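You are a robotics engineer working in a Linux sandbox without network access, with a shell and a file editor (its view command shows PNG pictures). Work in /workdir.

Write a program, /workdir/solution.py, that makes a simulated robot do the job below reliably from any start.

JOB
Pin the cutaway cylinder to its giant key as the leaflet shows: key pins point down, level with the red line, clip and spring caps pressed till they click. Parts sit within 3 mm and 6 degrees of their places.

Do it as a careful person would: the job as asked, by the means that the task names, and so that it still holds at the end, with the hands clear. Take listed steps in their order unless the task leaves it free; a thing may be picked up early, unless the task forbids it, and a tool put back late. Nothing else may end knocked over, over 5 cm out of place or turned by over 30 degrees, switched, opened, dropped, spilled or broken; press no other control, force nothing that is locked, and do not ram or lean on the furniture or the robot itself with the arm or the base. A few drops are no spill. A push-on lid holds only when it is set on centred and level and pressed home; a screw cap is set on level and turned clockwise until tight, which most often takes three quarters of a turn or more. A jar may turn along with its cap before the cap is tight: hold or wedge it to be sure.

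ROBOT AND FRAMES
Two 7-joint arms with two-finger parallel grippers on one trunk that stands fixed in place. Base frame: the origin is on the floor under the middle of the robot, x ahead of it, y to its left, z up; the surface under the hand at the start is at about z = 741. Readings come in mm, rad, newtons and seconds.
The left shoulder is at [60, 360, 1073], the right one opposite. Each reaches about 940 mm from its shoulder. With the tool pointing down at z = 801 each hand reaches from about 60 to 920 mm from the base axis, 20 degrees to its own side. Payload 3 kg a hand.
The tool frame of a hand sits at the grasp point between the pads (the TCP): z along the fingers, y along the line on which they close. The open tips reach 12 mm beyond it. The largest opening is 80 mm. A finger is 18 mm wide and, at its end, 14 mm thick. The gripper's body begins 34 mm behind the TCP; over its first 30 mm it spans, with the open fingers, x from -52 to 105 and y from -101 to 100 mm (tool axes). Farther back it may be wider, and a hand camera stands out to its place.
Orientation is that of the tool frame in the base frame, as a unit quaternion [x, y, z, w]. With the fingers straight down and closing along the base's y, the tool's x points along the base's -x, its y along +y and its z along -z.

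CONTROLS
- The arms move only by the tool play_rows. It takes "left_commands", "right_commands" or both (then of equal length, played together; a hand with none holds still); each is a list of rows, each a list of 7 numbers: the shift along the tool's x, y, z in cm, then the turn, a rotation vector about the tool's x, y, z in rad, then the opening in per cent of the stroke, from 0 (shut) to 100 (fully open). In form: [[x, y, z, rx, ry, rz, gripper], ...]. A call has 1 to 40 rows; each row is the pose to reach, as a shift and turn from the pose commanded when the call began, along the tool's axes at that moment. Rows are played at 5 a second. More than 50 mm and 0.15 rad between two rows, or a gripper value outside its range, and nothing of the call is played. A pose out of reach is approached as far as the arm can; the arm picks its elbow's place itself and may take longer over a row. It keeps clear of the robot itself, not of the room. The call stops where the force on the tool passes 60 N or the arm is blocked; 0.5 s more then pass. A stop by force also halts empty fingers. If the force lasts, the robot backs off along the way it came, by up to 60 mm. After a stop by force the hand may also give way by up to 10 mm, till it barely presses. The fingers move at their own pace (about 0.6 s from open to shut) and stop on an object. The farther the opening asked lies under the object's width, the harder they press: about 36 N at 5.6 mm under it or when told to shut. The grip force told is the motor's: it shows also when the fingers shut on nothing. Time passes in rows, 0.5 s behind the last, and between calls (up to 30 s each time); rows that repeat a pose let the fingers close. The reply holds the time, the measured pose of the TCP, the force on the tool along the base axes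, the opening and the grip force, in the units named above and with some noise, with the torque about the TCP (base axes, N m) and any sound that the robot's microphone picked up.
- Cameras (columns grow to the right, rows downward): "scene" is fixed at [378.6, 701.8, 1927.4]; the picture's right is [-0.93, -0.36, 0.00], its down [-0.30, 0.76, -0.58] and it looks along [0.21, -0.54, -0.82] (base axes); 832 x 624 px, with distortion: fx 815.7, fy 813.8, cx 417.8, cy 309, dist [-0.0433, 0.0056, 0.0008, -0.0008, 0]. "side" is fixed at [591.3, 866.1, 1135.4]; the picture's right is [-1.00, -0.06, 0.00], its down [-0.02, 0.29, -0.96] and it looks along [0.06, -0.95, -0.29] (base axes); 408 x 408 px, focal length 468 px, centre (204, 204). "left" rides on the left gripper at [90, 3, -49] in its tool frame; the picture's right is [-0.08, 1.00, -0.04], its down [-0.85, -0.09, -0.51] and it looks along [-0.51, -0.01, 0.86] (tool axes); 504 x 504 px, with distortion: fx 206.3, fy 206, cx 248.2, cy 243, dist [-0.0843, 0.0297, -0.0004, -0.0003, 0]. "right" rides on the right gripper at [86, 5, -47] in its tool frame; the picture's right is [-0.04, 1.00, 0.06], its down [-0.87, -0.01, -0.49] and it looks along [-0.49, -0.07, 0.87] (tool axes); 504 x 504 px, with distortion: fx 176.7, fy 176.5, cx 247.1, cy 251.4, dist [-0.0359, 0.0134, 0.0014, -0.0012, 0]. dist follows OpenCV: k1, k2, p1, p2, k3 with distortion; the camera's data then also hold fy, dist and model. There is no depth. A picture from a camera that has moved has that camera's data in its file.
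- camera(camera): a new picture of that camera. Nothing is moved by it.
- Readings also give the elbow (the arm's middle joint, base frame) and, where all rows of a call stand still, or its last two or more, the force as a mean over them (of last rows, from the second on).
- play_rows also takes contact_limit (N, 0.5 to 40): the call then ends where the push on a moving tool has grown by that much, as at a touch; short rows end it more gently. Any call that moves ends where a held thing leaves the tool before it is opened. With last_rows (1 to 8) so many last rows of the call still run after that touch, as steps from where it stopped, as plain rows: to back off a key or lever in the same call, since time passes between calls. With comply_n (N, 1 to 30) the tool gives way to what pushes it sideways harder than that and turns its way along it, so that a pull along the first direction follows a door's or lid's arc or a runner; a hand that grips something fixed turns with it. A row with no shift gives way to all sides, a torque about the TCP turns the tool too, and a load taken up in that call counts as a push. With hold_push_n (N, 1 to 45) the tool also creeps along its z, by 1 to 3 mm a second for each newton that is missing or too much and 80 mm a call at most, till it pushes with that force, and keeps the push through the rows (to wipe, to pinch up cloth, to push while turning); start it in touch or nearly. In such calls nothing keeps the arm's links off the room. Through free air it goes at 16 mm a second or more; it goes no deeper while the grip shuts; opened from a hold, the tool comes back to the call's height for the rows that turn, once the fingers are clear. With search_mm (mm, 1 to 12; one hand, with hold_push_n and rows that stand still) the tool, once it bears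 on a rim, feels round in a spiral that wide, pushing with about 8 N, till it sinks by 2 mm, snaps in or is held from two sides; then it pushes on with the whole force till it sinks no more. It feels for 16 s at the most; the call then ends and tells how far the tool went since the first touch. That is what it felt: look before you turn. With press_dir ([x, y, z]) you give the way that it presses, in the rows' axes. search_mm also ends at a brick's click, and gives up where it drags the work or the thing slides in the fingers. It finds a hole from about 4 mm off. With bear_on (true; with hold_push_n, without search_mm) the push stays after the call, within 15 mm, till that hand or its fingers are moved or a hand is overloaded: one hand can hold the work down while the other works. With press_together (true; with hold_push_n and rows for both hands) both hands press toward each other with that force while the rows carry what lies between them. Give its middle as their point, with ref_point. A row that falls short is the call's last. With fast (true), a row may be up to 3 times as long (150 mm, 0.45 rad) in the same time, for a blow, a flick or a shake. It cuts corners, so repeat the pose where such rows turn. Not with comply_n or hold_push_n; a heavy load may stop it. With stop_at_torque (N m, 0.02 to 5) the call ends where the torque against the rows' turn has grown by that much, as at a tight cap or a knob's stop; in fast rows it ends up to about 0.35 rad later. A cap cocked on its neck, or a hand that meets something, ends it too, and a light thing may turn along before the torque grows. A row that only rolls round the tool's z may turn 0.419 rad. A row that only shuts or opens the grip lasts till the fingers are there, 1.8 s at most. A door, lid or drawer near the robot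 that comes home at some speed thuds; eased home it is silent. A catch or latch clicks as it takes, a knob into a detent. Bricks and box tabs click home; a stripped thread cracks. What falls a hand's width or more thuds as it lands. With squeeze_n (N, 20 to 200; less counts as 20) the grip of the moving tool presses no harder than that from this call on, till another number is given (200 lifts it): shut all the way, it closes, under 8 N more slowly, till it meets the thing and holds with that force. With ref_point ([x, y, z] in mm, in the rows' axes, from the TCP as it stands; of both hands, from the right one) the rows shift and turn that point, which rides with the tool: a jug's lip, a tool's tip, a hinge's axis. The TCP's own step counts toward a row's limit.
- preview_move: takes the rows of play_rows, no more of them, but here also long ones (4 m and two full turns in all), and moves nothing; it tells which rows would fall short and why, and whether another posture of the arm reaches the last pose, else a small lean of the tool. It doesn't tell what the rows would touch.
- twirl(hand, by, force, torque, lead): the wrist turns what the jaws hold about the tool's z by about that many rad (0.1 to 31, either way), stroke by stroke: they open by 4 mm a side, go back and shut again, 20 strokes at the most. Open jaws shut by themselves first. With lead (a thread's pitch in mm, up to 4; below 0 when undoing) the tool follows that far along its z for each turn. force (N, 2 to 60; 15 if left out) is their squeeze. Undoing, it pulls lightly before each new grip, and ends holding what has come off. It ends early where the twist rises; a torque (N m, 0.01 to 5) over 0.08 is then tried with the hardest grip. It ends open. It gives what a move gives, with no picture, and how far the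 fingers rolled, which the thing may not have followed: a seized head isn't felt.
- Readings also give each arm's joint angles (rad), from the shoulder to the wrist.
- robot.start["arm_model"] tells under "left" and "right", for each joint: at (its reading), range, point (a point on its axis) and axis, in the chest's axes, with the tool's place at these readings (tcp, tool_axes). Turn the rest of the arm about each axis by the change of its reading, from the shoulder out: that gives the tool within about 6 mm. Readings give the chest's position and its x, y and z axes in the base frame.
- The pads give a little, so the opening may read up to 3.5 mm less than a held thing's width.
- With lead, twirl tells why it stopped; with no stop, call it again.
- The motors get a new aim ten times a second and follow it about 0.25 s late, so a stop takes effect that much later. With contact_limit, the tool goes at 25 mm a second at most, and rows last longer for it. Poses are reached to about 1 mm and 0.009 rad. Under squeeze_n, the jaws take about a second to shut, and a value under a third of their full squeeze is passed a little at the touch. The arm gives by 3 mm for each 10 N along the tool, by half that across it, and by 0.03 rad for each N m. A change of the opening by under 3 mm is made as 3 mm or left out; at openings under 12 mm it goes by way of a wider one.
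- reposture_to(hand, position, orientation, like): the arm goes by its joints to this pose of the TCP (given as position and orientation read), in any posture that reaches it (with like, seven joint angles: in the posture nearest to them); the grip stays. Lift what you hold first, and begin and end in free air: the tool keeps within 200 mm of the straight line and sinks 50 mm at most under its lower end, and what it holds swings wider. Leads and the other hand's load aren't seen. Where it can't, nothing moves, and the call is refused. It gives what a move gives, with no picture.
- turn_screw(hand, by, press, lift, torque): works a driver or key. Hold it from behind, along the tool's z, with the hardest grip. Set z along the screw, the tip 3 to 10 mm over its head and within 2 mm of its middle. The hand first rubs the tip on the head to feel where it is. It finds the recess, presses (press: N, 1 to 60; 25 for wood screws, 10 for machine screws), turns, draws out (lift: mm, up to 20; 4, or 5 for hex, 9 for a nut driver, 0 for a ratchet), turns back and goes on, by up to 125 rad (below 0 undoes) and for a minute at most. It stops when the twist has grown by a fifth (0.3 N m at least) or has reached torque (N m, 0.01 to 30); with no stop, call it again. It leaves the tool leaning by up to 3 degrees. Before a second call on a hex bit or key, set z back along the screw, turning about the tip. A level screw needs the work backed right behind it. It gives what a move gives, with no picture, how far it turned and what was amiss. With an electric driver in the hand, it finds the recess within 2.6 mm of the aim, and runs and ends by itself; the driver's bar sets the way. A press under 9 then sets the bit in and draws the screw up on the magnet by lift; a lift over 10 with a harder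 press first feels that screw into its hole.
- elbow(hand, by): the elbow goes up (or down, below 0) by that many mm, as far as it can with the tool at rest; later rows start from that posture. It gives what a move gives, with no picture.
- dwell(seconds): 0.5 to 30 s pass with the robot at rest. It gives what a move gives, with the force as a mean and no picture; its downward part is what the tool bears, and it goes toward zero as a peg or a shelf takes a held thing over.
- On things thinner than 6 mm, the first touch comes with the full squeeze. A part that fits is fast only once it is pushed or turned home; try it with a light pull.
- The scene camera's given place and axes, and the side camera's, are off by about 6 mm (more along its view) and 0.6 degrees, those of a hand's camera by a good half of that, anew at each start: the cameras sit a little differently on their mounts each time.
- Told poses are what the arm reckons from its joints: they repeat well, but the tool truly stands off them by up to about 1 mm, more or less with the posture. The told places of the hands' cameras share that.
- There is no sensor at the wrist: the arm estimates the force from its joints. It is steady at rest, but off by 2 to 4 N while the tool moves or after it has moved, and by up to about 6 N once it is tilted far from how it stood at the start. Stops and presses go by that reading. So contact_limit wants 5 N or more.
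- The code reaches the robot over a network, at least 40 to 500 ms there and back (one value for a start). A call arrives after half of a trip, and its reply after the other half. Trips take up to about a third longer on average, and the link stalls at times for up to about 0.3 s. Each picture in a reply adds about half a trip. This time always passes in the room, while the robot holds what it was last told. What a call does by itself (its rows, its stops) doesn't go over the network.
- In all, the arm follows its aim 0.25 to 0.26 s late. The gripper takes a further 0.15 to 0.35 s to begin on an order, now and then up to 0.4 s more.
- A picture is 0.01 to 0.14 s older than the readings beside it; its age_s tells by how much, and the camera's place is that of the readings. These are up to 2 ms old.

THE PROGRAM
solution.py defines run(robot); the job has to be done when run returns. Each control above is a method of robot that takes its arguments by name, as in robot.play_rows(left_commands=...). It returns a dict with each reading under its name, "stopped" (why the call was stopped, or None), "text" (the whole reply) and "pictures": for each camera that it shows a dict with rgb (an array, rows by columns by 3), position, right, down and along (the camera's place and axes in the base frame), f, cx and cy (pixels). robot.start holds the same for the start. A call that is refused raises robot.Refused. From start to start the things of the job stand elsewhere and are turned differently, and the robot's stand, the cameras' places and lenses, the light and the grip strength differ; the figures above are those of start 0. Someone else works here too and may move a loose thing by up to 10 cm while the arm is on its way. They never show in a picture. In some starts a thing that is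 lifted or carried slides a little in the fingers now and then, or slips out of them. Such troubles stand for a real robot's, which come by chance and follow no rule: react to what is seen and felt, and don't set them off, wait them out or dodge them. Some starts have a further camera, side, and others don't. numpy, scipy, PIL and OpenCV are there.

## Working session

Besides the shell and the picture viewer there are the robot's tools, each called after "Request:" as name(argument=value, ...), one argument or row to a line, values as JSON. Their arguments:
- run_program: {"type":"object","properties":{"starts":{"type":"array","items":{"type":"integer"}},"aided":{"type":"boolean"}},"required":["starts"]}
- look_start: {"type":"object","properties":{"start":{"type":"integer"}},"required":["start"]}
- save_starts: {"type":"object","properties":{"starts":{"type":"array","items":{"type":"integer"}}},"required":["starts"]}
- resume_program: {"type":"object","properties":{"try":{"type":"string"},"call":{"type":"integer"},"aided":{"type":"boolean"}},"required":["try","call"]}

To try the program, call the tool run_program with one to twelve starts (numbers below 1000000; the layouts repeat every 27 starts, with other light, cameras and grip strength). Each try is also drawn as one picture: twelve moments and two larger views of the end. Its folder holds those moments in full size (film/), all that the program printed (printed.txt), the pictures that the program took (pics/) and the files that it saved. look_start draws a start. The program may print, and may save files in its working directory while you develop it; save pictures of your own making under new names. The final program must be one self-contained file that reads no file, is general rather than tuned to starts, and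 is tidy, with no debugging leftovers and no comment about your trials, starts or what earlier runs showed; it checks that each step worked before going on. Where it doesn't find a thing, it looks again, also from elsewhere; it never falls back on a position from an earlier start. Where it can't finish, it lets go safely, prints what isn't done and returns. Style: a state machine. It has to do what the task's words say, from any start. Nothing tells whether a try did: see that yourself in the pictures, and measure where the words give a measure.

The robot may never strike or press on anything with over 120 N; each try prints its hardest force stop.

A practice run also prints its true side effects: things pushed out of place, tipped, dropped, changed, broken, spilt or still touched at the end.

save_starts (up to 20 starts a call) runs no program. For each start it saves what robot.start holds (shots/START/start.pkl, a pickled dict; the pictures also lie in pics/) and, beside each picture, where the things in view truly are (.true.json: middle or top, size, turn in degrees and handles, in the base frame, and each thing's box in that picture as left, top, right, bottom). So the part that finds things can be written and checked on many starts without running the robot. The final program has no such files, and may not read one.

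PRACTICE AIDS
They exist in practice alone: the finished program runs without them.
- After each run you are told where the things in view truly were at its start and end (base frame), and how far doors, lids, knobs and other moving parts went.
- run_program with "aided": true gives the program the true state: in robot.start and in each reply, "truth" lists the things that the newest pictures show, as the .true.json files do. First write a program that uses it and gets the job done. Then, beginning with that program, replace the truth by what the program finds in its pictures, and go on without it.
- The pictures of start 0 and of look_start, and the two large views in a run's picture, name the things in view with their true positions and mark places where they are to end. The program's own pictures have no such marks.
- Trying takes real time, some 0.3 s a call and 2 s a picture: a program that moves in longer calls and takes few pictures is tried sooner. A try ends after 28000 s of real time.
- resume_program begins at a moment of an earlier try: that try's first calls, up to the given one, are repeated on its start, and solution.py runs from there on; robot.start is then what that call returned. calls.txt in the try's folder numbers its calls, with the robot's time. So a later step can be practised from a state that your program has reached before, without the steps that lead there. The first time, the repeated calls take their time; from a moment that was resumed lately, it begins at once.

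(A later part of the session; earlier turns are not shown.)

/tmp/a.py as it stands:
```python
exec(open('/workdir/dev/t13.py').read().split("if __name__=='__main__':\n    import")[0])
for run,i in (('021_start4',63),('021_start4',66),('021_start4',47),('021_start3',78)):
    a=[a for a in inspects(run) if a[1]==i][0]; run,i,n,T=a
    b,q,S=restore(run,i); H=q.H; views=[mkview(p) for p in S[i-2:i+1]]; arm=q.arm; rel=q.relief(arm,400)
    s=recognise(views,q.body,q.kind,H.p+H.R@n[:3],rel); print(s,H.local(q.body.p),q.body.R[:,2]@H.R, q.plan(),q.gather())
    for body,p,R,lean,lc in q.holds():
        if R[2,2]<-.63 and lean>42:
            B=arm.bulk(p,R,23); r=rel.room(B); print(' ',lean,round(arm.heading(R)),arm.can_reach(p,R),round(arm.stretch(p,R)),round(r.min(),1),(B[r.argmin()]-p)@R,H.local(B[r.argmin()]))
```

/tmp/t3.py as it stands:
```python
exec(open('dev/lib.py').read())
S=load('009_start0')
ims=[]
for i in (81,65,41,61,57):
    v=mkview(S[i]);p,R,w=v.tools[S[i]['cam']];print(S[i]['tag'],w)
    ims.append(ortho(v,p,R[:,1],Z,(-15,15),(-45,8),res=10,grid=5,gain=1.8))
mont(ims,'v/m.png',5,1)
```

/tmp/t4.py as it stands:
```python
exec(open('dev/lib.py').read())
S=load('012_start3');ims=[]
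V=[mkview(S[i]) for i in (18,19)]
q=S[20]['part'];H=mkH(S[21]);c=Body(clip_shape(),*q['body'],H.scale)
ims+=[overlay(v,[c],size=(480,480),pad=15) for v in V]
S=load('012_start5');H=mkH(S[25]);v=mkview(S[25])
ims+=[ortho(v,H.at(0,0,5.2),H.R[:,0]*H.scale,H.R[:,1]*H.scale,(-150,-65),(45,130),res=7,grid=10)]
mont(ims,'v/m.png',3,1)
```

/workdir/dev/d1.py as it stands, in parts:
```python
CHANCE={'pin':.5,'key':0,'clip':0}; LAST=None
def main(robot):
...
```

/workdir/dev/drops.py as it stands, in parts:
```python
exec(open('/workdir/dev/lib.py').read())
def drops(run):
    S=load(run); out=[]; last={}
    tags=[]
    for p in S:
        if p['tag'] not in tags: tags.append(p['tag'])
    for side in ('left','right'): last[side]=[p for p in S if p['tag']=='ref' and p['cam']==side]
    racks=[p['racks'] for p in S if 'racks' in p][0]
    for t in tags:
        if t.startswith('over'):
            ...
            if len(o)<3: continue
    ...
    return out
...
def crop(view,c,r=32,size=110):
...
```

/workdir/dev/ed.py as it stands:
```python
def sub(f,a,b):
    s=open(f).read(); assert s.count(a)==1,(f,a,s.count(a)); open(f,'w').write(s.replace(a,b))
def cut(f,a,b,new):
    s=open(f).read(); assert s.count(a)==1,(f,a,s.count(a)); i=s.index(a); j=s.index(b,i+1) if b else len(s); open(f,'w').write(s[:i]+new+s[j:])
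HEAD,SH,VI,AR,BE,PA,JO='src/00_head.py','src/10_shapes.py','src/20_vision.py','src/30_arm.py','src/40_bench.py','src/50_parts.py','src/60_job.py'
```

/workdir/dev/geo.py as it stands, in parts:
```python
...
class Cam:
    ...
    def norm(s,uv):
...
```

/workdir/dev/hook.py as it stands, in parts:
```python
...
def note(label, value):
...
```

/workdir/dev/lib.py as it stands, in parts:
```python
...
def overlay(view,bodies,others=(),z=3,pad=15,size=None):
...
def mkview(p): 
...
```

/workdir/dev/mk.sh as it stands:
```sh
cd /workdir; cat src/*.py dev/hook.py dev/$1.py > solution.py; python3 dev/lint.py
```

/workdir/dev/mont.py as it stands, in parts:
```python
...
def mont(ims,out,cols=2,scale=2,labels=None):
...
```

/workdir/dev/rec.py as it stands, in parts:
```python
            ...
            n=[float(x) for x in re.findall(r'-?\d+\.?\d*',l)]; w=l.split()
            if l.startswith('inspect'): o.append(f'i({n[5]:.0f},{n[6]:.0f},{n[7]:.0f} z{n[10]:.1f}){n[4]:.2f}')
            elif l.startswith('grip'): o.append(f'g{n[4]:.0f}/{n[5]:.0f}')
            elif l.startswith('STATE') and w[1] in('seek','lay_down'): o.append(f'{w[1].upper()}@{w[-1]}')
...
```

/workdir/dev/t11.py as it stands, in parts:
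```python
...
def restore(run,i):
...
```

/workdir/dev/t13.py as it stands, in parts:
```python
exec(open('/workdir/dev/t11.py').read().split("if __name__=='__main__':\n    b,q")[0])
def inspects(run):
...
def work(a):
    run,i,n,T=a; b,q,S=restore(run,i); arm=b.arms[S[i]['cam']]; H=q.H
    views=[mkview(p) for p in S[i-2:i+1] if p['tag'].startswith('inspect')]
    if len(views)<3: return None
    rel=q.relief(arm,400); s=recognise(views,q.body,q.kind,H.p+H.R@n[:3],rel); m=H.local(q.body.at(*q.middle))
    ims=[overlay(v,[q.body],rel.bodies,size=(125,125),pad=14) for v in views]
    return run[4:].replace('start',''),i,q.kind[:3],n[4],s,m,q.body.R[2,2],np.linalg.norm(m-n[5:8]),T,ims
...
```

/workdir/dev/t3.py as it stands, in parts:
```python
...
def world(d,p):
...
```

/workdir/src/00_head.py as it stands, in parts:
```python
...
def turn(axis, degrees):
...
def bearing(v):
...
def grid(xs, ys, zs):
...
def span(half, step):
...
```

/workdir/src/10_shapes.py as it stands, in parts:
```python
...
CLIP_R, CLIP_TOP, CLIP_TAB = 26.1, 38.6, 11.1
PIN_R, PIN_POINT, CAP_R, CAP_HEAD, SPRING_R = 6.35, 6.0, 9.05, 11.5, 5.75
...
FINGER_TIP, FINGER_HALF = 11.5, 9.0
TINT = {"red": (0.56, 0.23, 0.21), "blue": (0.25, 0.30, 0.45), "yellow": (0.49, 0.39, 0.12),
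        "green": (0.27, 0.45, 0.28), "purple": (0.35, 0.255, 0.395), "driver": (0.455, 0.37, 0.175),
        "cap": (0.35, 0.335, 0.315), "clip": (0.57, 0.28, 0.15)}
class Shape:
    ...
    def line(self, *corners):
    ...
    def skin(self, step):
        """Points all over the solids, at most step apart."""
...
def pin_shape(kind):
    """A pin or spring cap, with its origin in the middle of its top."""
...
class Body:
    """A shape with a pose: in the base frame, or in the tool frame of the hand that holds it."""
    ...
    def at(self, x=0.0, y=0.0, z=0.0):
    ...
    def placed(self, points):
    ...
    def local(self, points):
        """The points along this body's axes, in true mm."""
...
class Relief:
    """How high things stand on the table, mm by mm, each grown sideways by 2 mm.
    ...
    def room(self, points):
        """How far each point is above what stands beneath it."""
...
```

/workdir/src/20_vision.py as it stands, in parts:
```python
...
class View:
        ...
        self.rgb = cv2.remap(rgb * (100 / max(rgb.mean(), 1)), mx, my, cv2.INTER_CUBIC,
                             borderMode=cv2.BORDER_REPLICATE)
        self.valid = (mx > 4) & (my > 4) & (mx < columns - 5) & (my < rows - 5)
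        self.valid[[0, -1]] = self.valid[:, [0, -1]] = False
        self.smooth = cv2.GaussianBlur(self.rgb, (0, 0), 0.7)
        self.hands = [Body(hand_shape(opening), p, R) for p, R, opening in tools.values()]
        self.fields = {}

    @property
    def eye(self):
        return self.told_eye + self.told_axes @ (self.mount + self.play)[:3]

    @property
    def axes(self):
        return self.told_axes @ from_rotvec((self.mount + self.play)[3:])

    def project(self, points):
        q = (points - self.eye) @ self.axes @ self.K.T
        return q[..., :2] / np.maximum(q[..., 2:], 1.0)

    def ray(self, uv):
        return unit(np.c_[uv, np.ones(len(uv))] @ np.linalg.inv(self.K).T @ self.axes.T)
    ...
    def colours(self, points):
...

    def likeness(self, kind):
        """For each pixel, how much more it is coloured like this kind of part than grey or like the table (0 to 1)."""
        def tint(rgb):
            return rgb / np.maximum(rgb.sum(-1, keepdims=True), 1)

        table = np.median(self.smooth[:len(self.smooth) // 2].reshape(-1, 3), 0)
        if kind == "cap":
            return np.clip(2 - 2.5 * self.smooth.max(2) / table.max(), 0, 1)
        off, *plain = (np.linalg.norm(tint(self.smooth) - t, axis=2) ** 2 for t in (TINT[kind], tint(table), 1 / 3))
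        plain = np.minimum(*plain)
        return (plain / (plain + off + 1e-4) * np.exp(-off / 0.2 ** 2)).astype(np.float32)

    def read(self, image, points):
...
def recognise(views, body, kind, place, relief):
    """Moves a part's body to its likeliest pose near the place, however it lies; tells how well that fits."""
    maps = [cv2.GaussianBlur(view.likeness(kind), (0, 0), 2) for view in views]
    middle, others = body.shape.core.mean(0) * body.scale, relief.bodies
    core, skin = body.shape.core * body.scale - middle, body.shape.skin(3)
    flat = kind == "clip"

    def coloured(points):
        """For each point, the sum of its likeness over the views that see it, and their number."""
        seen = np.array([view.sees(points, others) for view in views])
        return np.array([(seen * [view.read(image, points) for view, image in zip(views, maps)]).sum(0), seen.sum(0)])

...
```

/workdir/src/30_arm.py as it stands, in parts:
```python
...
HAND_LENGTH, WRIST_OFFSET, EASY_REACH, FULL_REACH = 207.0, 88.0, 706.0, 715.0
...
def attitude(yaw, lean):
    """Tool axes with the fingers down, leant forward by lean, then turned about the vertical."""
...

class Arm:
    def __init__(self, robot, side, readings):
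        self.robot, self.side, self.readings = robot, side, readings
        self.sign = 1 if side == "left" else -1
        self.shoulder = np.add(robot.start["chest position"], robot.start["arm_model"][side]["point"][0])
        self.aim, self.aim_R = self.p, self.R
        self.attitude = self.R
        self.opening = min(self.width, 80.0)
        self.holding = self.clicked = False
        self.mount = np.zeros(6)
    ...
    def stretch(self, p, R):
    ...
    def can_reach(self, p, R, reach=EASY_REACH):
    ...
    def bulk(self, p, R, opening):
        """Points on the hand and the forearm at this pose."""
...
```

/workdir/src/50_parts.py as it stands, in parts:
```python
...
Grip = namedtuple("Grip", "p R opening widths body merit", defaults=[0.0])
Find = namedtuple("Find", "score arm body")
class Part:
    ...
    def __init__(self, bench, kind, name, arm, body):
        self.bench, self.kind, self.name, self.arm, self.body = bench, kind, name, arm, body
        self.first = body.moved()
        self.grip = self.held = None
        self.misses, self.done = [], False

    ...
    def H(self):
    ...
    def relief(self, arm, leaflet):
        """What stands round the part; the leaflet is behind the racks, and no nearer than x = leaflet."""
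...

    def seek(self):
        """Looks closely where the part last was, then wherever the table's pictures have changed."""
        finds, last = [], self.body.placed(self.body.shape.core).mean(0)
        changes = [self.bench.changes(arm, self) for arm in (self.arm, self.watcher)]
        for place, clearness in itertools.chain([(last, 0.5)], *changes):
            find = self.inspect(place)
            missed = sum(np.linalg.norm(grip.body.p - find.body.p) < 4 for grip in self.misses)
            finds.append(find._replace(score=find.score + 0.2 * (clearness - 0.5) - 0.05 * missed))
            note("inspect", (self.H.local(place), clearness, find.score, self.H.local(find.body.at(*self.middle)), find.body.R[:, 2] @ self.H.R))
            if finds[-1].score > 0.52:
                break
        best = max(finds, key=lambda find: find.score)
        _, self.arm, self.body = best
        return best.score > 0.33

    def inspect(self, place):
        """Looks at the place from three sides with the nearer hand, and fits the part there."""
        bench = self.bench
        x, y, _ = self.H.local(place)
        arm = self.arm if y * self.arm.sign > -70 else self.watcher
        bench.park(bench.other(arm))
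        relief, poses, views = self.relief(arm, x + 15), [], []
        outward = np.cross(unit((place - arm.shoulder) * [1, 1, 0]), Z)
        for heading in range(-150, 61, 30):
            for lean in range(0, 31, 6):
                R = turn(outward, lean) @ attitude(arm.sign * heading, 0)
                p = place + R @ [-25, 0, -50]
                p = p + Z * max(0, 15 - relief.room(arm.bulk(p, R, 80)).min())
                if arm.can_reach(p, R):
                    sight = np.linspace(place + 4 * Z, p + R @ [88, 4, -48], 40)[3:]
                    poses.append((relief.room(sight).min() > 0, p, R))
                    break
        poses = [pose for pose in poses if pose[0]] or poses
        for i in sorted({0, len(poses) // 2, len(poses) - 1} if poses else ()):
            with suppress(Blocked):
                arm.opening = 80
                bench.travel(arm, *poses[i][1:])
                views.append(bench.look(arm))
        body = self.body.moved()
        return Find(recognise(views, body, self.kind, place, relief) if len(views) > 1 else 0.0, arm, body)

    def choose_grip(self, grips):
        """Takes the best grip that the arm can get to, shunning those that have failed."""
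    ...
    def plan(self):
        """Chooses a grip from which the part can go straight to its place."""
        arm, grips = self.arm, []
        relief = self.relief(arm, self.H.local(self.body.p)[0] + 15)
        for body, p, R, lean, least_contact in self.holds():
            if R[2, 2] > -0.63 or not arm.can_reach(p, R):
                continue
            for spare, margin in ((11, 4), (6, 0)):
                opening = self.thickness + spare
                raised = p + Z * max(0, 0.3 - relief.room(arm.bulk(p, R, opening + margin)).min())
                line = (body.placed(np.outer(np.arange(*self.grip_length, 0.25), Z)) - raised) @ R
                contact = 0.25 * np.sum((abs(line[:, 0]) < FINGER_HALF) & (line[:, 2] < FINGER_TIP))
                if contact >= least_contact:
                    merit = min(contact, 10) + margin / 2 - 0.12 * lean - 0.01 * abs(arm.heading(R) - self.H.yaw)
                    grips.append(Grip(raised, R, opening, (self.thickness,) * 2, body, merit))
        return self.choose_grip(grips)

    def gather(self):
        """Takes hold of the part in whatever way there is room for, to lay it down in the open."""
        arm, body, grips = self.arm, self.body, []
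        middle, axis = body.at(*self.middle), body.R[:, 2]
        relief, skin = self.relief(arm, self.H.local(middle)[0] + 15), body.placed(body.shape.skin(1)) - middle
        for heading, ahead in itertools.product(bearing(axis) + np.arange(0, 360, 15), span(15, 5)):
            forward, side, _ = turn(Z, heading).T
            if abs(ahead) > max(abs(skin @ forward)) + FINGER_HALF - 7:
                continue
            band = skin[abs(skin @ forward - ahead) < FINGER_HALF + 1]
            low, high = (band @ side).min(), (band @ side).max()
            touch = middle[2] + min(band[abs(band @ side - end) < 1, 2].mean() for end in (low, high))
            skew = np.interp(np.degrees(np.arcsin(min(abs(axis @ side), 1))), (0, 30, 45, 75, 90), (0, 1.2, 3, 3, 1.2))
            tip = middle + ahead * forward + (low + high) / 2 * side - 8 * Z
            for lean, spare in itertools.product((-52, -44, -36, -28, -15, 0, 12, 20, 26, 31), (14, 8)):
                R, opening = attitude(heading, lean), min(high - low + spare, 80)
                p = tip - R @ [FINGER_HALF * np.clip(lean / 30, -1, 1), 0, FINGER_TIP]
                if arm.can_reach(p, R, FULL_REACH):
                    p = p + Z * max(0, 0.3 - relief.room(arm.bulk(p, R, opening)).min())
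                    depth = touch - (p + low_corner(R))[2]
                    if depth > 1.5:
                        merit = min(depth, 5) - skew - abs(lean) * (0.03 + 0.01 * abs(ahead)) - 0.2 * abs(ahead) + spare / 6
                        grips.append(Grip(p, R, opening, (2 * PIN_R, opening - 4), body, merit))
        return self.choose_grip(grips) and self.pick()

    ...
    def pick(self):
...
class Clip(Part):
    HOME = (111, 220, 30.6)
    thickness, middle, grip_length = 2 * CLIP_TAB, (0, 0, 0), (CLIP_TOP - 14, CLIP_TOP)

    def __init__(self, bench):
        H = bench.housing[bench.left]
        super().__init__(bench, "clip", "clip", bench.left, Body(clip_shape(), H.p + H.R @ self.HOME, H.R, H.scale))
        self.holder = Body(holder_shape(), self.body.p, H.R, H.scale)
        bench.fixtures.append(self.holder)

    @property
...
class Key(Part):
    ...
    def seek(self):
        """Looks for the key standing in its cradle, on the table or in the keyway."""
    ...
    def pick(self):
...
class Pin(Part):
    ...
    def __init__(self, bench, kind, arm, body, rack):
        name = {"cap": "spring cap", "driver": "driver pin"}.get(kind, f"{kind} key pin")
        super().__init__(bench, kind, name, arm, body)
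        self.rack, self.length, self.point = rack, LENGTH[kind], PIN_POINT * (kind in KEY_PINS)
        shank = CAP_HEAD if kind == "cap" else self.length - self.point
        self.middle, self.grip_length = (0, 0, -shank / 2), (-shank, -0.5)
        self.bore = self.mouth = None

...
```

```bash
cd /workdir && python3 - <<'E'
exec(open('dev/ed.py').read())
cut(PA,"        for heading, ahead in itertools.product(bearing(axis)","        return self.choose_grip(grips) and self.pick()","""        for heading, ahead in itertools.product(bearing(axis) + np.arange(0, 360, 15), span(16, 4)):
            forward, side, _ = turn(Z, heading).T
            band = skin[abs(skin @ forward - ahead) < FINGER_HALF + 2]
            low, high = (band @ side).min(), (band @ side).max()
            flanks = [band[abs(band @ side - end) < 1] for end in (low, high)]
            flanks = [middle + flank * [1, 1, 0] + flank.mean(0) * Z for flank in flanks]
            skew = np.interp(abs(axis @ side), (0, 0.5, 0.7, 0.97, 1), (0, 1.2, 3, 3, 1.2))
            tip = middle + ahead * forward + (low + high) / 2 * side - 8 * Z
            for lean, spare in itertools.product((-52, -44, -36, -28, -15, 0, 12, 20, 26, 31), (14, 8)):
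                R, opening = attitude(heading, lean), min(high - low + spare, 80)
                p = tip - R @ [FINGER_HALF * lean / 45, 0, FINGER_TIP]
                if not arm.can_reach(p, R, FULL_REACH):
                    continue
                p = p + Z * max(0, 0.3 - relief.room(arm.bulk(p, R, opening)).min())
                depth = min(on_pad((flank - p) @ R).max() for flank in flanks)
                if depth > 1.2:
                    merit = min(depth, 5) - skew - 0.02 * abs(lean) - 0.2 * abs(ahead) + spare / 6
                    grips.append(Grip(p, R, opening, (2 * PIN_R, opening - 4), body, merit))
""")
sub(AR,"""class Arm:
""","""def on_pad(points):
    \"\"\"How far inside the pads' outline the points (in the tool frame) lie.\"\"\"
    return np.minimum(FINGER_HALF - abs(points[:, 0]), FINGER_TIP - points[:, 2])


class Arm:
""")
sub(PA,"contact = 0.25 * np.sum((abs(line[:, 0]) < FINGER_HALF) & (line[:, 2] < FINGER_TIP))","contact = 0.25 * np.sum(on_pad(line) > 0)")
cut(PA,"""    def seek(self):
        \"\"\"Looks closely""","    def inspect(",'''    def seek(self):
        """Looks closely where the part last was, then wherever the table's pictures have changed."""
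        finds, changes = [], [self.bench.changes(arm, self) for arm in (self.arm, self.watcher)]
        for place, clearness in itertools.chain([(self.body.middle, 0.5)], *changes):
            find = self.inspect(place)
            if find.score > 0.33 and np.linalg.norm((find.body.middle - place)[:2]) > 20:
                find = self.inspect(find.body.middle)
            tried = sum(np.linalg.norm(earlier - find.body.middle) < 4 for earlier in self.found_at)
            finds.append(find._replace(score=find.score + 0.2 * (clearness - 0.5) - 0.04 * tried))
            if finds[-1].score > 0.54:
                break
        best = max(finds, key=lambda find: find.score)
        _, self.arm, self.body = best
        self.found_at.append(self.body.middle)
        return best.score > 0.42

''')
sub(PA,"""        return Find(recognise(views, body, self.kind, place, relief) if len(views) > 1 else 0.0, arm, body)
""","""        score = recognise(views, body, self.kind, place, relief) if len(views) > 1 else 0.0
        note("inspect", (self.H.local(place), len(views), score, self.H.local(body.middle), body.R[:, 2] @ self.H.R))
        return Find(score, arm, body)
""")
sub(PA,"self.misses, self.done = [], False","self.misses, self.found_at, self.done = [], [], False")
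sub(SH,"""    @property
    def yaw(self):""","""    @property
    def middle(self):
        return self.placed(self.shape.core).mean(0)

    @property
    def yaw(self):""")
sub(PA,"middle, axis = body.at(*self.middle), body.R[:, 2]","middle, axis = body.middle, body.R[:, 2]")
sub(PA,"thickness, middle, grip_length = 2 * CLIP_TAB, (0, 0, 0), (CLIP_TOP - 14, CLIP_TOP)","thickness, grip_length = 2 * CLIP_TAB, (CLIP_TOP - 14, CLIP_TOP)")
cut(PA,"        shank = CAP_HEAD if","        self.bore = self.mouth","""        self.grip_length = (-CAP_HEAD if kind == "cap" else self.point - self.length, -0.5)
""")
for f in ('dev/t13.py','dev/t11.py'):
    s=open(f).read().replace('q.body.at(*q.middle)','q.body.middle'); open(f,'w').write(s)
E
export OMP_NUM_THREADS=1; python3 /tmp/a.py | grep -v '^ '; timeout 500 python3 dev/t4.py
```

```text
0.7830475262824506 [-131.65  -25.05    6.37] [ 0.94 -0.33  0.01] False True
0.7625354638087876 [-172.17  -10.9     5.63] [-0.94  0.33 -0.02] True True
0.8025121219548179 [ 169.11 -315.84    5.18] [-0.47  0.88 -0.06] False False
0.6769644106411702 [ -0.95 103.94   6.21] [ 0.99 -0.11 -0.03] False False
start0 0dri 0.61 e0.5 -2 | 2cap 0.68 e1.7 -4 | 5cap 0.71 e0.8 1 | 8cap 0.54 e2.2 0 | 10cap 0.68 e1.2 1 4.8s
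start1 0gre 0.61 e0.8 8 | 2cap 0.73 e1.3 1 | 3dri 0.57 e1.2 -0 | 6blu 0.70 e1.5 3 | 10dri 0.54 e3.7 1 3.9s
start2 2dri 0.59 e1.6 4 | 5dri 0.64 e1.9 0 | 7dri 0.60 e1.8 -1 | 10cap 0.60 e1.6 2 4.9s
start3 0dri 0.53 e0.4 2 | 2dri 0.52 e0.9 -1 | 4dri 0.56 e0.9 3 | 5dri 0.55 e0.7 -1 | 8cap 0.53 e0.4 6 | 10cap 0.62 e0.8 1 4.9s
start5 1dri 0.58 e2.5 1 | 4blu 0.73 e0.7 6 | 5yel 0.79 e1.5 3 | 6pur 0.63 e1.8 -5 | 7cap 0.66 e1.8 1 | 8dri 0.60 e1.1 1 | 9dri 0.66 e1.0 -4 3.5s
start6 0dri 0.61 e1.7 0 | 1cap 0.63 e1.0 3 | 2dri 0.62 e0.8 2 | 6yel 0.82 e0.6 7 | 7dri 0.59 e28.2 89 | 9dri 0.57 e0.8 3 | 10dri 0.55 e24.8 -87 3.5s
start12 0dri 0.43 e26.7 77 | 7dri 0.41 e25.9 -38 | 8gre 0.69 e0.7 2 | 9dri 0.54 e0.6 -2 | 10blu 0.74 e0.4 4 4.3s
start14 2cap 0.64 e1.0 8 | 4dri 0.63 e0.9 1 | 5cap 0.62 e1.6 -6 | 6cap 0.61 e0.4 2 4.3s
```

```bash
cd /workdir && cat > /tmp/b.py <<'E'
exec(open('/workdir/dev/t3.py').read().split('def places')[0])
ims=[]
for run,ns in (('015_start12',(0,7)),('015_start6',(7,10))):
  for d in drops(run):
    if d['n'] not in ns: continue
    H,bodies=world(d,d['close'][0]); views=[mkview(p) for p in d['close']]; T=d['truth']; k=d['kind']
    b=Body(pin_shape(k),H.p,H.R,H.scale); others=[H,*bodies]
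    s=recognise(views,b,k,np.array(T['centre']),Relief(H,bodies,400)); print(s,H.local(b.middle),b.R[2,2],H.local(np.array(T['centre'])),T['tilt'])
    ims+=[crop(v,np.array(T['centre']),35,200) for v in views]+[overlay(v,[b],others,size=(200,200),pad=20) for v in views]
mont(ims,'v/m.png',6,1)
E
python3 /tmp/b.py
```

```text
0.36913534321768915 [-4.74 15.79 66.11] 0.9532311856590591 [-1.79 -0.69 51.85] 10
0.4063213981080938 [ 22.68 319.05  17.53] 0.6048840849585385 [ 27.58 344.48  18.85] 90
0.5884298988514477 [ 22.42 132.48   5.24] 0.022548050069643506 [ 15.4  151.86  24.23] 0
0.5575099860724957 [ 22.56 136.18   4.32] 0.03521361905068206 [ 22.26 136.21   6.23] 90
```

View /workdir/v/m.png

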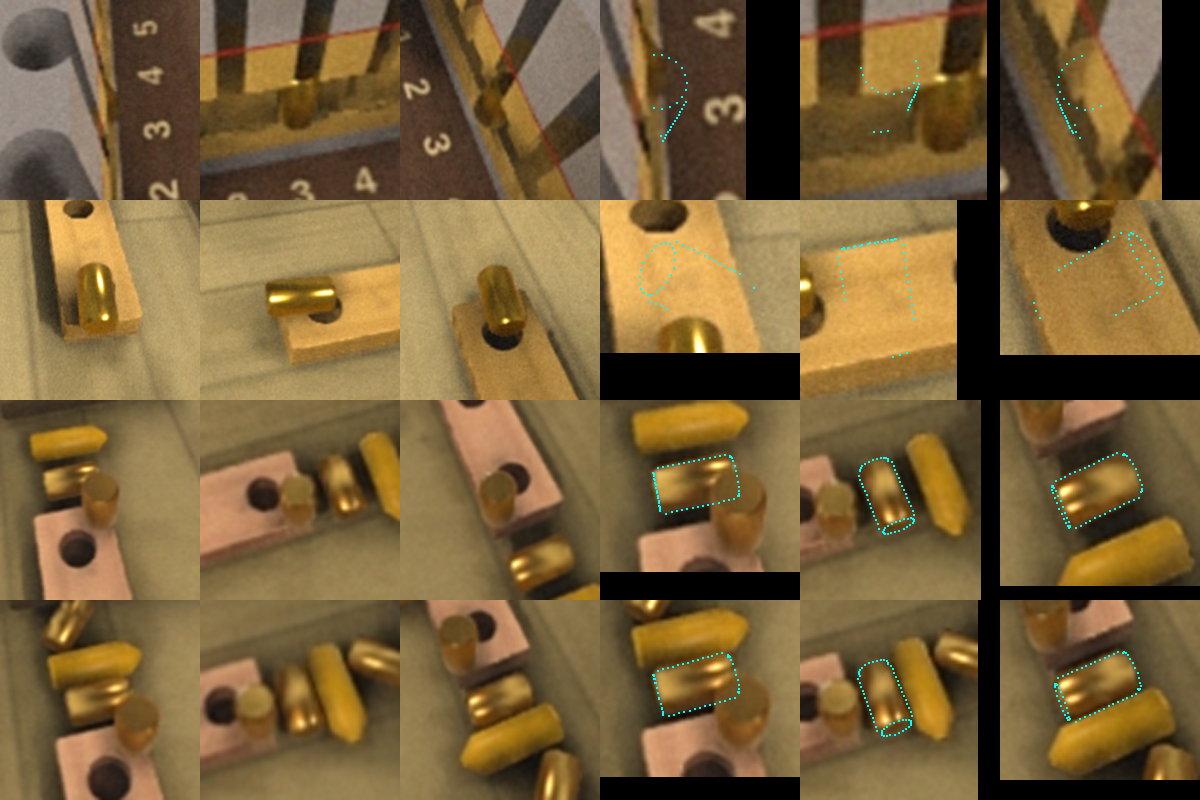

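```bash
cd /workdir && python3 - <<'E'
exec(open('dev/ed.py').read())
cut(VI,"    def likeness(self, kind):","        def tint",'''    def likeness(self, kind, ground=()):
        """For each pixel, how much it is coloured like this kind of part (0 to 1).

        Grey, the table's colour and the colour at the points of ground count against it.
        """
''')
sub(VI,"""        off, *plain = (np.linalg.norm(tint(self.smooth) - t, axis=2) ** 2 for t in (TINT[kind], tint(table), 1 / 3))
        plain = np.minimum(*plain)
""","""        ground = np.median(self.colours(ground), 0) if len(ground) else table
        off, *plain = (np.linalg.norm(tint(self.smooth) - t, axis=2) ** 2
                       for t in (TINT[kind], 1 / 3, tint(table), tint(ground)))
        plain = np.min(plain, 0)
""")
sub(VI,"""    maps = [cv2.GaussianBlur(view.likeness(kind), (0, 0), 2) for view in views]
""","""    ground = place + grid(span(60, 4), span(60, 4), [0])
    ground -= np.outer(relief.room(ground), Z)
    ground = ground[abs(relief.frame.local(ground)[:, 2] - 18) < 8]
    maps = [cv2.GaussianBlur(view.likeness(kind, ground), (0, 0), 2) for view in views]
""")
E
python3 /tmp/b.py | sed -n 2p; cat > /tmp/c.py <<'E'
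exec(open('/workdir/dev/t13.py').read().split("if __name__=='__main__':\n    import")[0])
b,q,S=restore('021_start3',79); arm=q.arm; H=q.H; mid=q.body.middle; print(H.local(mid),mid); rel=q.relief(arm,0)
for heading in (-190,-160,-130,-115,-100,-85,-70,-55,-40,50,65,80):
    row=f'{heading:5}'
    for lean in (-52,-44,-28,12,20,26,31,35):
        R=attitude(heading,lean); f=turn(Z,heading)[:,0]; p=mid-5.5*Z-R@[FINGER_HALF*lean/45,0,FINGER_TIP]-np.sign(lean)*6*f
        B=arm.bulk(p,R,38); r=rel.room(B); w=(B[r.argmin()]-p)@R
        row+=f' |{arm.stretch(p,R):4.0f}{r.min():4.0f} {w[0]:4.0f}{w[1]:5.0f}'
    print(row)
E
python3 /tmp/c.py
```

```text
0.5266553422988013 [ 28.39 344.27  19.57] -0.024918036347517453 [ 27.58 344.48  18.85] 90
[-16.07 105.56   6.68] [770.09  92.64 744.96]
 -190 | 591 -89   -9   28 | 591 -90   -9   28 | 606 -90    9   19 | 728-133    9   28 | 758-128    9   25 | 781-128    9   28 | 801-126    9   25 | 816-126    9   28
 -160 | 602-128   -6   33 | 607-130   -6   33 | 622-131   -4   33 | 717-133    9   33 | 741-133    9   33 | 760-133    9   30 | 775-133    9   30 | 788-133    9   30
 -130 | 660-129   -9   33 | 658-132   -9   33 | 659-133   -9   30 | 698 -95   -4   30 | 710-127   -9   33 | 720-125   -9   33 | 728-124   -9   33 | 736-122   -9   33
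 -115 | 701-124   -9   33 | 693-124   -9   33 | 683-126   -9   33 | 686 -74   -9   22 | 691 -72   -6   25 | 696 -90   -9   33 | 701 -89   -9   33 | 705 -88   -9   33
 -100 | 744-131  -53   18 | 731-122  -53   18 | 709-112  -11   19 | 674 -69  -40   18 | 673 -62  -46   18 | 673 -21  -53    6 | 673 -19  -53   18 | 674 -19  101   20
  -85 | 786-131  -53    0 | 768-122  -53    0 | 733-105  -53   -0 | 663 -67  -46   18 | 656 -60  -53    6 | 651 -21  -53    6 | 648 -26  113  -18 | 647 -30  113  -18
  -70 | 823-131  -53  -18 | 801-122  -53  -18 | 755-105  -53  -18 | 653 -67  -46   -0 | 641 -60  -53    0 | 633 -21  -53   -6 | 628 -21   95   -5 | 624 -30  113   14
  -55 | 854-121  -40  -18 | 827-113  -40  -18 | 773-102  -46  -18 | 646 -67  -46   -6 | 630 -67   -9  -33 | 620 -70   -9  -30 | 613 -68   -9  -30 | 608 -68   -9  -30
  -40 | 875-116  -11  -19 | 845-115  -11  -19 | 785-107  -11  -19 | 641 -84   -9  -28 | 623 -82   -9  -30 | 612 -82   -9  -28 | 604 -80   -9  -28 | 599 -80   -9  -25
   50 | 768-116    9  -33 | 753-119    9  -33 | 723-125    9  -33 | 668-133    9  -33 | 663-133    9  -33 | 660-133    9  -33 | 658-133    9  -33 | 658-133    9  -33
   65 | 726 -64    1  -30 | 715 -84    9  -33 | 698 -90    9  -33 | 679-130    9  -33 | 680-126    9  -33 | 682-126    9  -33 | 685-124    9  -33 | 687-124    9  -33
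   80 | 683 -10  -68   53 | 678 -22   88  -18 | 673 -42   76  -18 | 691-103   11  -31 | 699-110   11  -31 | 706-111   11  -31 | 712-114   10  -30 | 718-114   10  -30
```

```bash
cd /workdir && python3 - <<'E'
exec(open('dev/ed.py').read())
sub('dev/rec.py',"            elif l.startswith('grip')","""            elif l.startswith('true'):
                e=max(abs(a-b) for a,b in zip(n[:3],last)); o[-1]+='' if e<9 else f'!{e:.0f}'
            elif l.startswith('grip')""")
sub('dev/rec.py',"if l.startswith('inspect'): o.append","if l.startswith('inspect'): last=n[5:8]; o.append")
E
sed -i "s/'pin':.5/'pin':.7/" dev/d1.py; sh dev/mk.sh d1
```

```text
(no output)
```

Request:
run_program(
  starts=[7,8,9,12],
  aided=true,
)

```text
start 7: the program ran to its end; ended at 325 s after 157 calls; force stops 0; side effects: none; picture: runs/022_start7/film.png
truly, at the start (base frame, mm): giant key middle [679.0, -243.0, 780.0], turned -89.0 degrees; red key pin middle [690.0, 317.0, 762.0], turned -89.0 degrees; driver pin middle [774.0, 361.0, 761.0], turned -89.0 degrees; green key pin middle [691.0, 231.0, 768.0], turned -89.0 degrees; driver pin middle [775.0, 318.0, 761.0], turned -89.0 degrees; blue key pin middle [845.0, -286.0, 764.0], turned -89.0 degrees; driver pin middle [689.0, 360.0, 761.0], turned -89.0 degrees; purple key pin middle [843.0, -158.0, 770.0], turned -89.0 degrees; driver pin middle [692.0, 189.0, 761.0], turned -89.0 degrees; yellow key pin middle [775.0, 276.0, 766.0], turned -89.0 degrees; driver pin middle [777.0, 190.0, 761.0], turned -89.0 degrees; spring cap middle [690.0, 274.0, 766.0], turned -89.0 degrees; spring cap middle [844.0, -201.0, 766.0], turned -89.0 degrees; spring cap middle [845.0, -243.0, 766.0], turned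 -89.0 degrees; spring cap middle [776.0, 233.0, 766.0], turned -89.0 degrees; spring cap middle [846.0, -329.0, 766.0], turned -89.0 degrees
truly, at the end (base frame, mm): giant key middle [573.0, 73.0, 767.0], turned -62.0 degrees; red key pin middle [690.0, 317.0, 762.0], turned -89.0 degrees; driver pin middle [774.0, 361.0, 761.0], turned -89.0 degrees; green key pin middle [691.0, 231.0, 768.0], turned -89.0 degrees; driver pin middle [775.0, 318.0, 761.0], turned -89.0 degrees; blue key pin middle [845.0, -286.0, 764.0], turned -89.0 degrees; driver pin middle [689.0, 360.0, 761.0], turned -89.0 degrees; purple key pin middle [843.0, -158.0, 770.0], turned -89.0 degrees; driver pin middle [692.0, 189.0, 761.0], turned -89.0 degrees; yellow key pin middle [775.0, 276.0, 766.0], turned -89.0 degrees; driver pin middle [777.0, 190.0, 761.0], turned -89.0 degrees; spring cap middle [690.0, 274.0, 766.0], turned -89.0 degrees; spring cap middle [844.0, -201.0, 766.0], turned -89.0 degrees; spring cap middle [845.0, -243.0, 766.0], turned -89.0 degrees; spring cap middle [776.0, 233.0, 766.0], turned -89.0 degrees; spring cap middle [846.0, -329.0, 766.0], turned -89.0 degrees

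start 8: the program ran to its end; ended at 3800 s after 1414 calls; force stops 0; side effects: cy cap1 on the floor; picture: runs/022_start8/film.png
truly, at the start (base frame, mm): giant key middle [682.0, -216.0, 782.0], turned -88.0 degrees; red key pin middle [845.0, -167.0, 764.0], turned -88.0 degrees; driver pin middle [679.0, 346.0, 762.0], turned -88.0 degrees; green key pin middle [685.0, 213.0, 769.0], turned -88.0 degrees; driver pin middle [847.0, -212.0, 762.0], turned -88.0 degrees; blue key pin middle [849.0, -256.0, 765.0], turned -88.0 degrees; driver pin middle [681.0, 302.0, 762.0], turned -88.0 degrees; purple key pin middle [843.0, -123.0, 771.0], turned -88.0 degrees; driver pin middle [768.0, 261.0, 762.0], turned -88.0 degrees; yellow key pin middle [762.0, 394.0, 767.0], turned -88.0 degrees; driver pin middle [770.0, 217.0, 762.0], turned -88.0 degrees; spring cap middle [766.0, 305.0, 767.0], turned -88.0 degrees; spring cap middle [683.0, 258.0, 767.0], turned -88.0 degrees; spring cap middle [764.0, 350.0, 767.0], turned -88.0 degrees; spring cap middle [677.0, 391.0, 767.0], turned -88.0 degrees; spring cap middle [851.0, -300.0, 767.0], turned -88.0 degrees
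truly, at the end (base frame, mm): giant key middle [753.0, 23.0, 795.0], turned -88.0 degrees; red key pin middle [749.0, 107.0, 819.0], turned -31.0 degrees; driver pin middle [749.0, 82.0, 844.0], turned -114.0 degrees; green key pin middle [750.0, 82.0, 814.0], turned 175.0 degrees; driver pin middle [753.0, 7.0, 844.0], turned -43.0 degrees; blue key pin middle [751.0, 56.0, 818.0], turned -28.0 degrees; driver pin middle [871.0, 246.0, 753.0], turned -177.0 degrees; purple key pin middle [751.0, 32.0, 812.0], turned -31.0 degrees; driver pin middle [752.0, 32.0, 844.0], turned -79.0 degrees; yellow key pin middle [753.0, 7.0, 816.0], turned 107.0 degrees; driver pin middle [751.0, 56.0, 844.0], turned -26.0 degrees; spring cap middle [254.0, 238.0, 15.0], turned 141.0 degrees; spring cap middle [682.0, 258.0, 767.0], turned -85.0 degrees; spring cap middle [752.0, 32.0, 874.0], turned 80.0 degrees; spring cap middle [750.0, 82.0, 874.0], turned -153.0 degrees; spring cap middle [753.0, 7.0, 874.0], turned -101.0 degrees

start 9: the program ran to its end; ended at 2685 s after 1052 calls; force stops 0; side effects: none; picture: runs/022_start9/film.png
truly, at the start (base frame, mm): giant key middle [677.0, -207.0, 775.0], turned -88.0 degrees; red key pin middle [676.0, 397.0, 757.0], turned -88.0 degrees; driver pin middle [767.0, 227.0, 755.0], turned -88.0 degrees; green key pin middle [682.0, 224.0, 762.0], turned -88.0 degrees; driver pin middle [762.0, 357.0, 755.0], turned -88.0 degrees; blue key pin middle [841.0, -161.0, 759.0], turned -88.0 degrees; driver pin middle [764.0, 313.0, 755.0], turned -88.0 degrees; purple key pin middle [839.0, -118.0, 764.0], turned -88.0 degrees; driver pin middle [765.0, 270.0, 755.0], turned -88.0 degrees;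 yellow key pin middle [844.0, -247.0, 760.0], turned -88.0 degrees; driver pin middle [680.0, 267.0, 755.0], turned -88.0 degrees; spring cap middle [760.0, 400.0, 760.0], turned -88.0 degrees; spring cap middle [679.0, 310.0, 760.0], turned -88.0 degrees; spring cap middle [842.0, -204.0, 760.0], turned -88.0 degrees; spring cap middle [677.0, 354.0, 760.0], turned -88.0 degrees; spring cap middle [845.0, -291.0, 760.0], turned -88.0 degrees
truly, at the end (base frame, mm):

start 12: the program crashed; ended at 2354 s after 835 calls; force stops 0; side effects: cy driver4 is still touched; picture: runs/022_start12/film.png
truly, at the start (base frame, mm): giant key middle [660.0, -326.0, 774.0], turned -96.0 degrees; red key pin middle [818.0, 222.0, 755.0], turned -96.0 degrees; driver pin middle [822.0, 266.0, 754.0], turned -96.0 degrees; green key pin middle [721.0, 99.0, 761.0], turned -96.0 degrees; driver pin middle [806.0, 91.0, 754.0], turned -96.0 degrees; blue key pin middle [738.0, 274.0, 757.0], turned -96.0 degrees; driver pin middle [814.0, 179.0, 754.0], turned -96.0 degrees; purple key pin middle [729.0, 187.0, 763.0], turned -96.0 degrees; driver pin middle [734.0, 230.0, 754.0], turned -96.0 degrees; yellow key pin middle [810.0, 135.0, 759.0], turned -96.0 degrees; driver pin middle [725.0, 143.0, 754.0], turned -96.0 degrees; spring cap middle [832.0, -257.0, 759.0], turned -96.0 degrees; spring cap middle [828.0, -301.0, 759.0], turned -96.0 degrees; spring cap middle [824.0, -345.0, 759.0], turned -96.0 degrees; spring cap middle [820.0, -389.0, 759.0], turned -96.0 degrees; spring cap middle [815.0, -432.0, 759.0], turned -96.0 degrees
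truly, at the end (base frame, mm): giant key middle [762.0, -99.0, 787.0], turned -96.0 degrees; red key pin middle [624.0, -32.0, 745.0], turned 109.0 degrees; driver pin middle [822.0, 266.0, 754.0], turned -96.0 degrees; green key pin middle [768.0, -41.0, 805.0], turned -144.0 degrees; driver pin middle [806.0, 91.0, 754.0], turned -96.0 degrees; blue key pin middle [765.0, -66.0, 809.0], turned -124.0 degrees; driver pin middle [814.0, 179.0, 754.0], turned -96.0 degrees; purple key pin middle [763.0, -91.0, 803.0], turned 113.0 degrees; driver pin middle [623.0, -11.0, 950.0], turned 115.0 degrees; yellow key pin middle [760.0, -116.0, 807.0], turned -149.0 degrees; driver pin middle [725.0, 143.0, 754.0], turned -96.0 degrees; spring cap middle [832.0, -257.0, 759.0], turned -96.0 degrees; spring cap middle [828.0, -301.0, 759.0], turned -96.0 degrees; spring cap middle [824.0, -345.0, 759.0], turned -96.0 degrees; spring cap middle [820.0, -389.0, 759.0], turned -96.0 degrees; spring cap middle [815.0, -432.0, 759.0], turned -96.0 degrees
Traceback (most recent call last):
  File "solution.py", line 1686, in run
    main(robot)
    ~~~~^^^^^^^
  File "solution.py", line 1708, in main
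    nxt=job.step(state)
  File "solution.py", line 1585, in step
    return worked if note_state(self, state, action) else failed
                     ~~~~~~~~~~^^^^^^^^^^^^^^^^^^^^^
  File "solution.py", line 1640, in note_state
    try: r = action()
             ~~~~~~^^
  File "solution.py", line 1121, in lay_down
    axis = arm.aim_R @ self.held.R[:, 2]
                       ^^^^^^^^^^^
AttributeError: 'NoneType' object has no attribute 'R'
```

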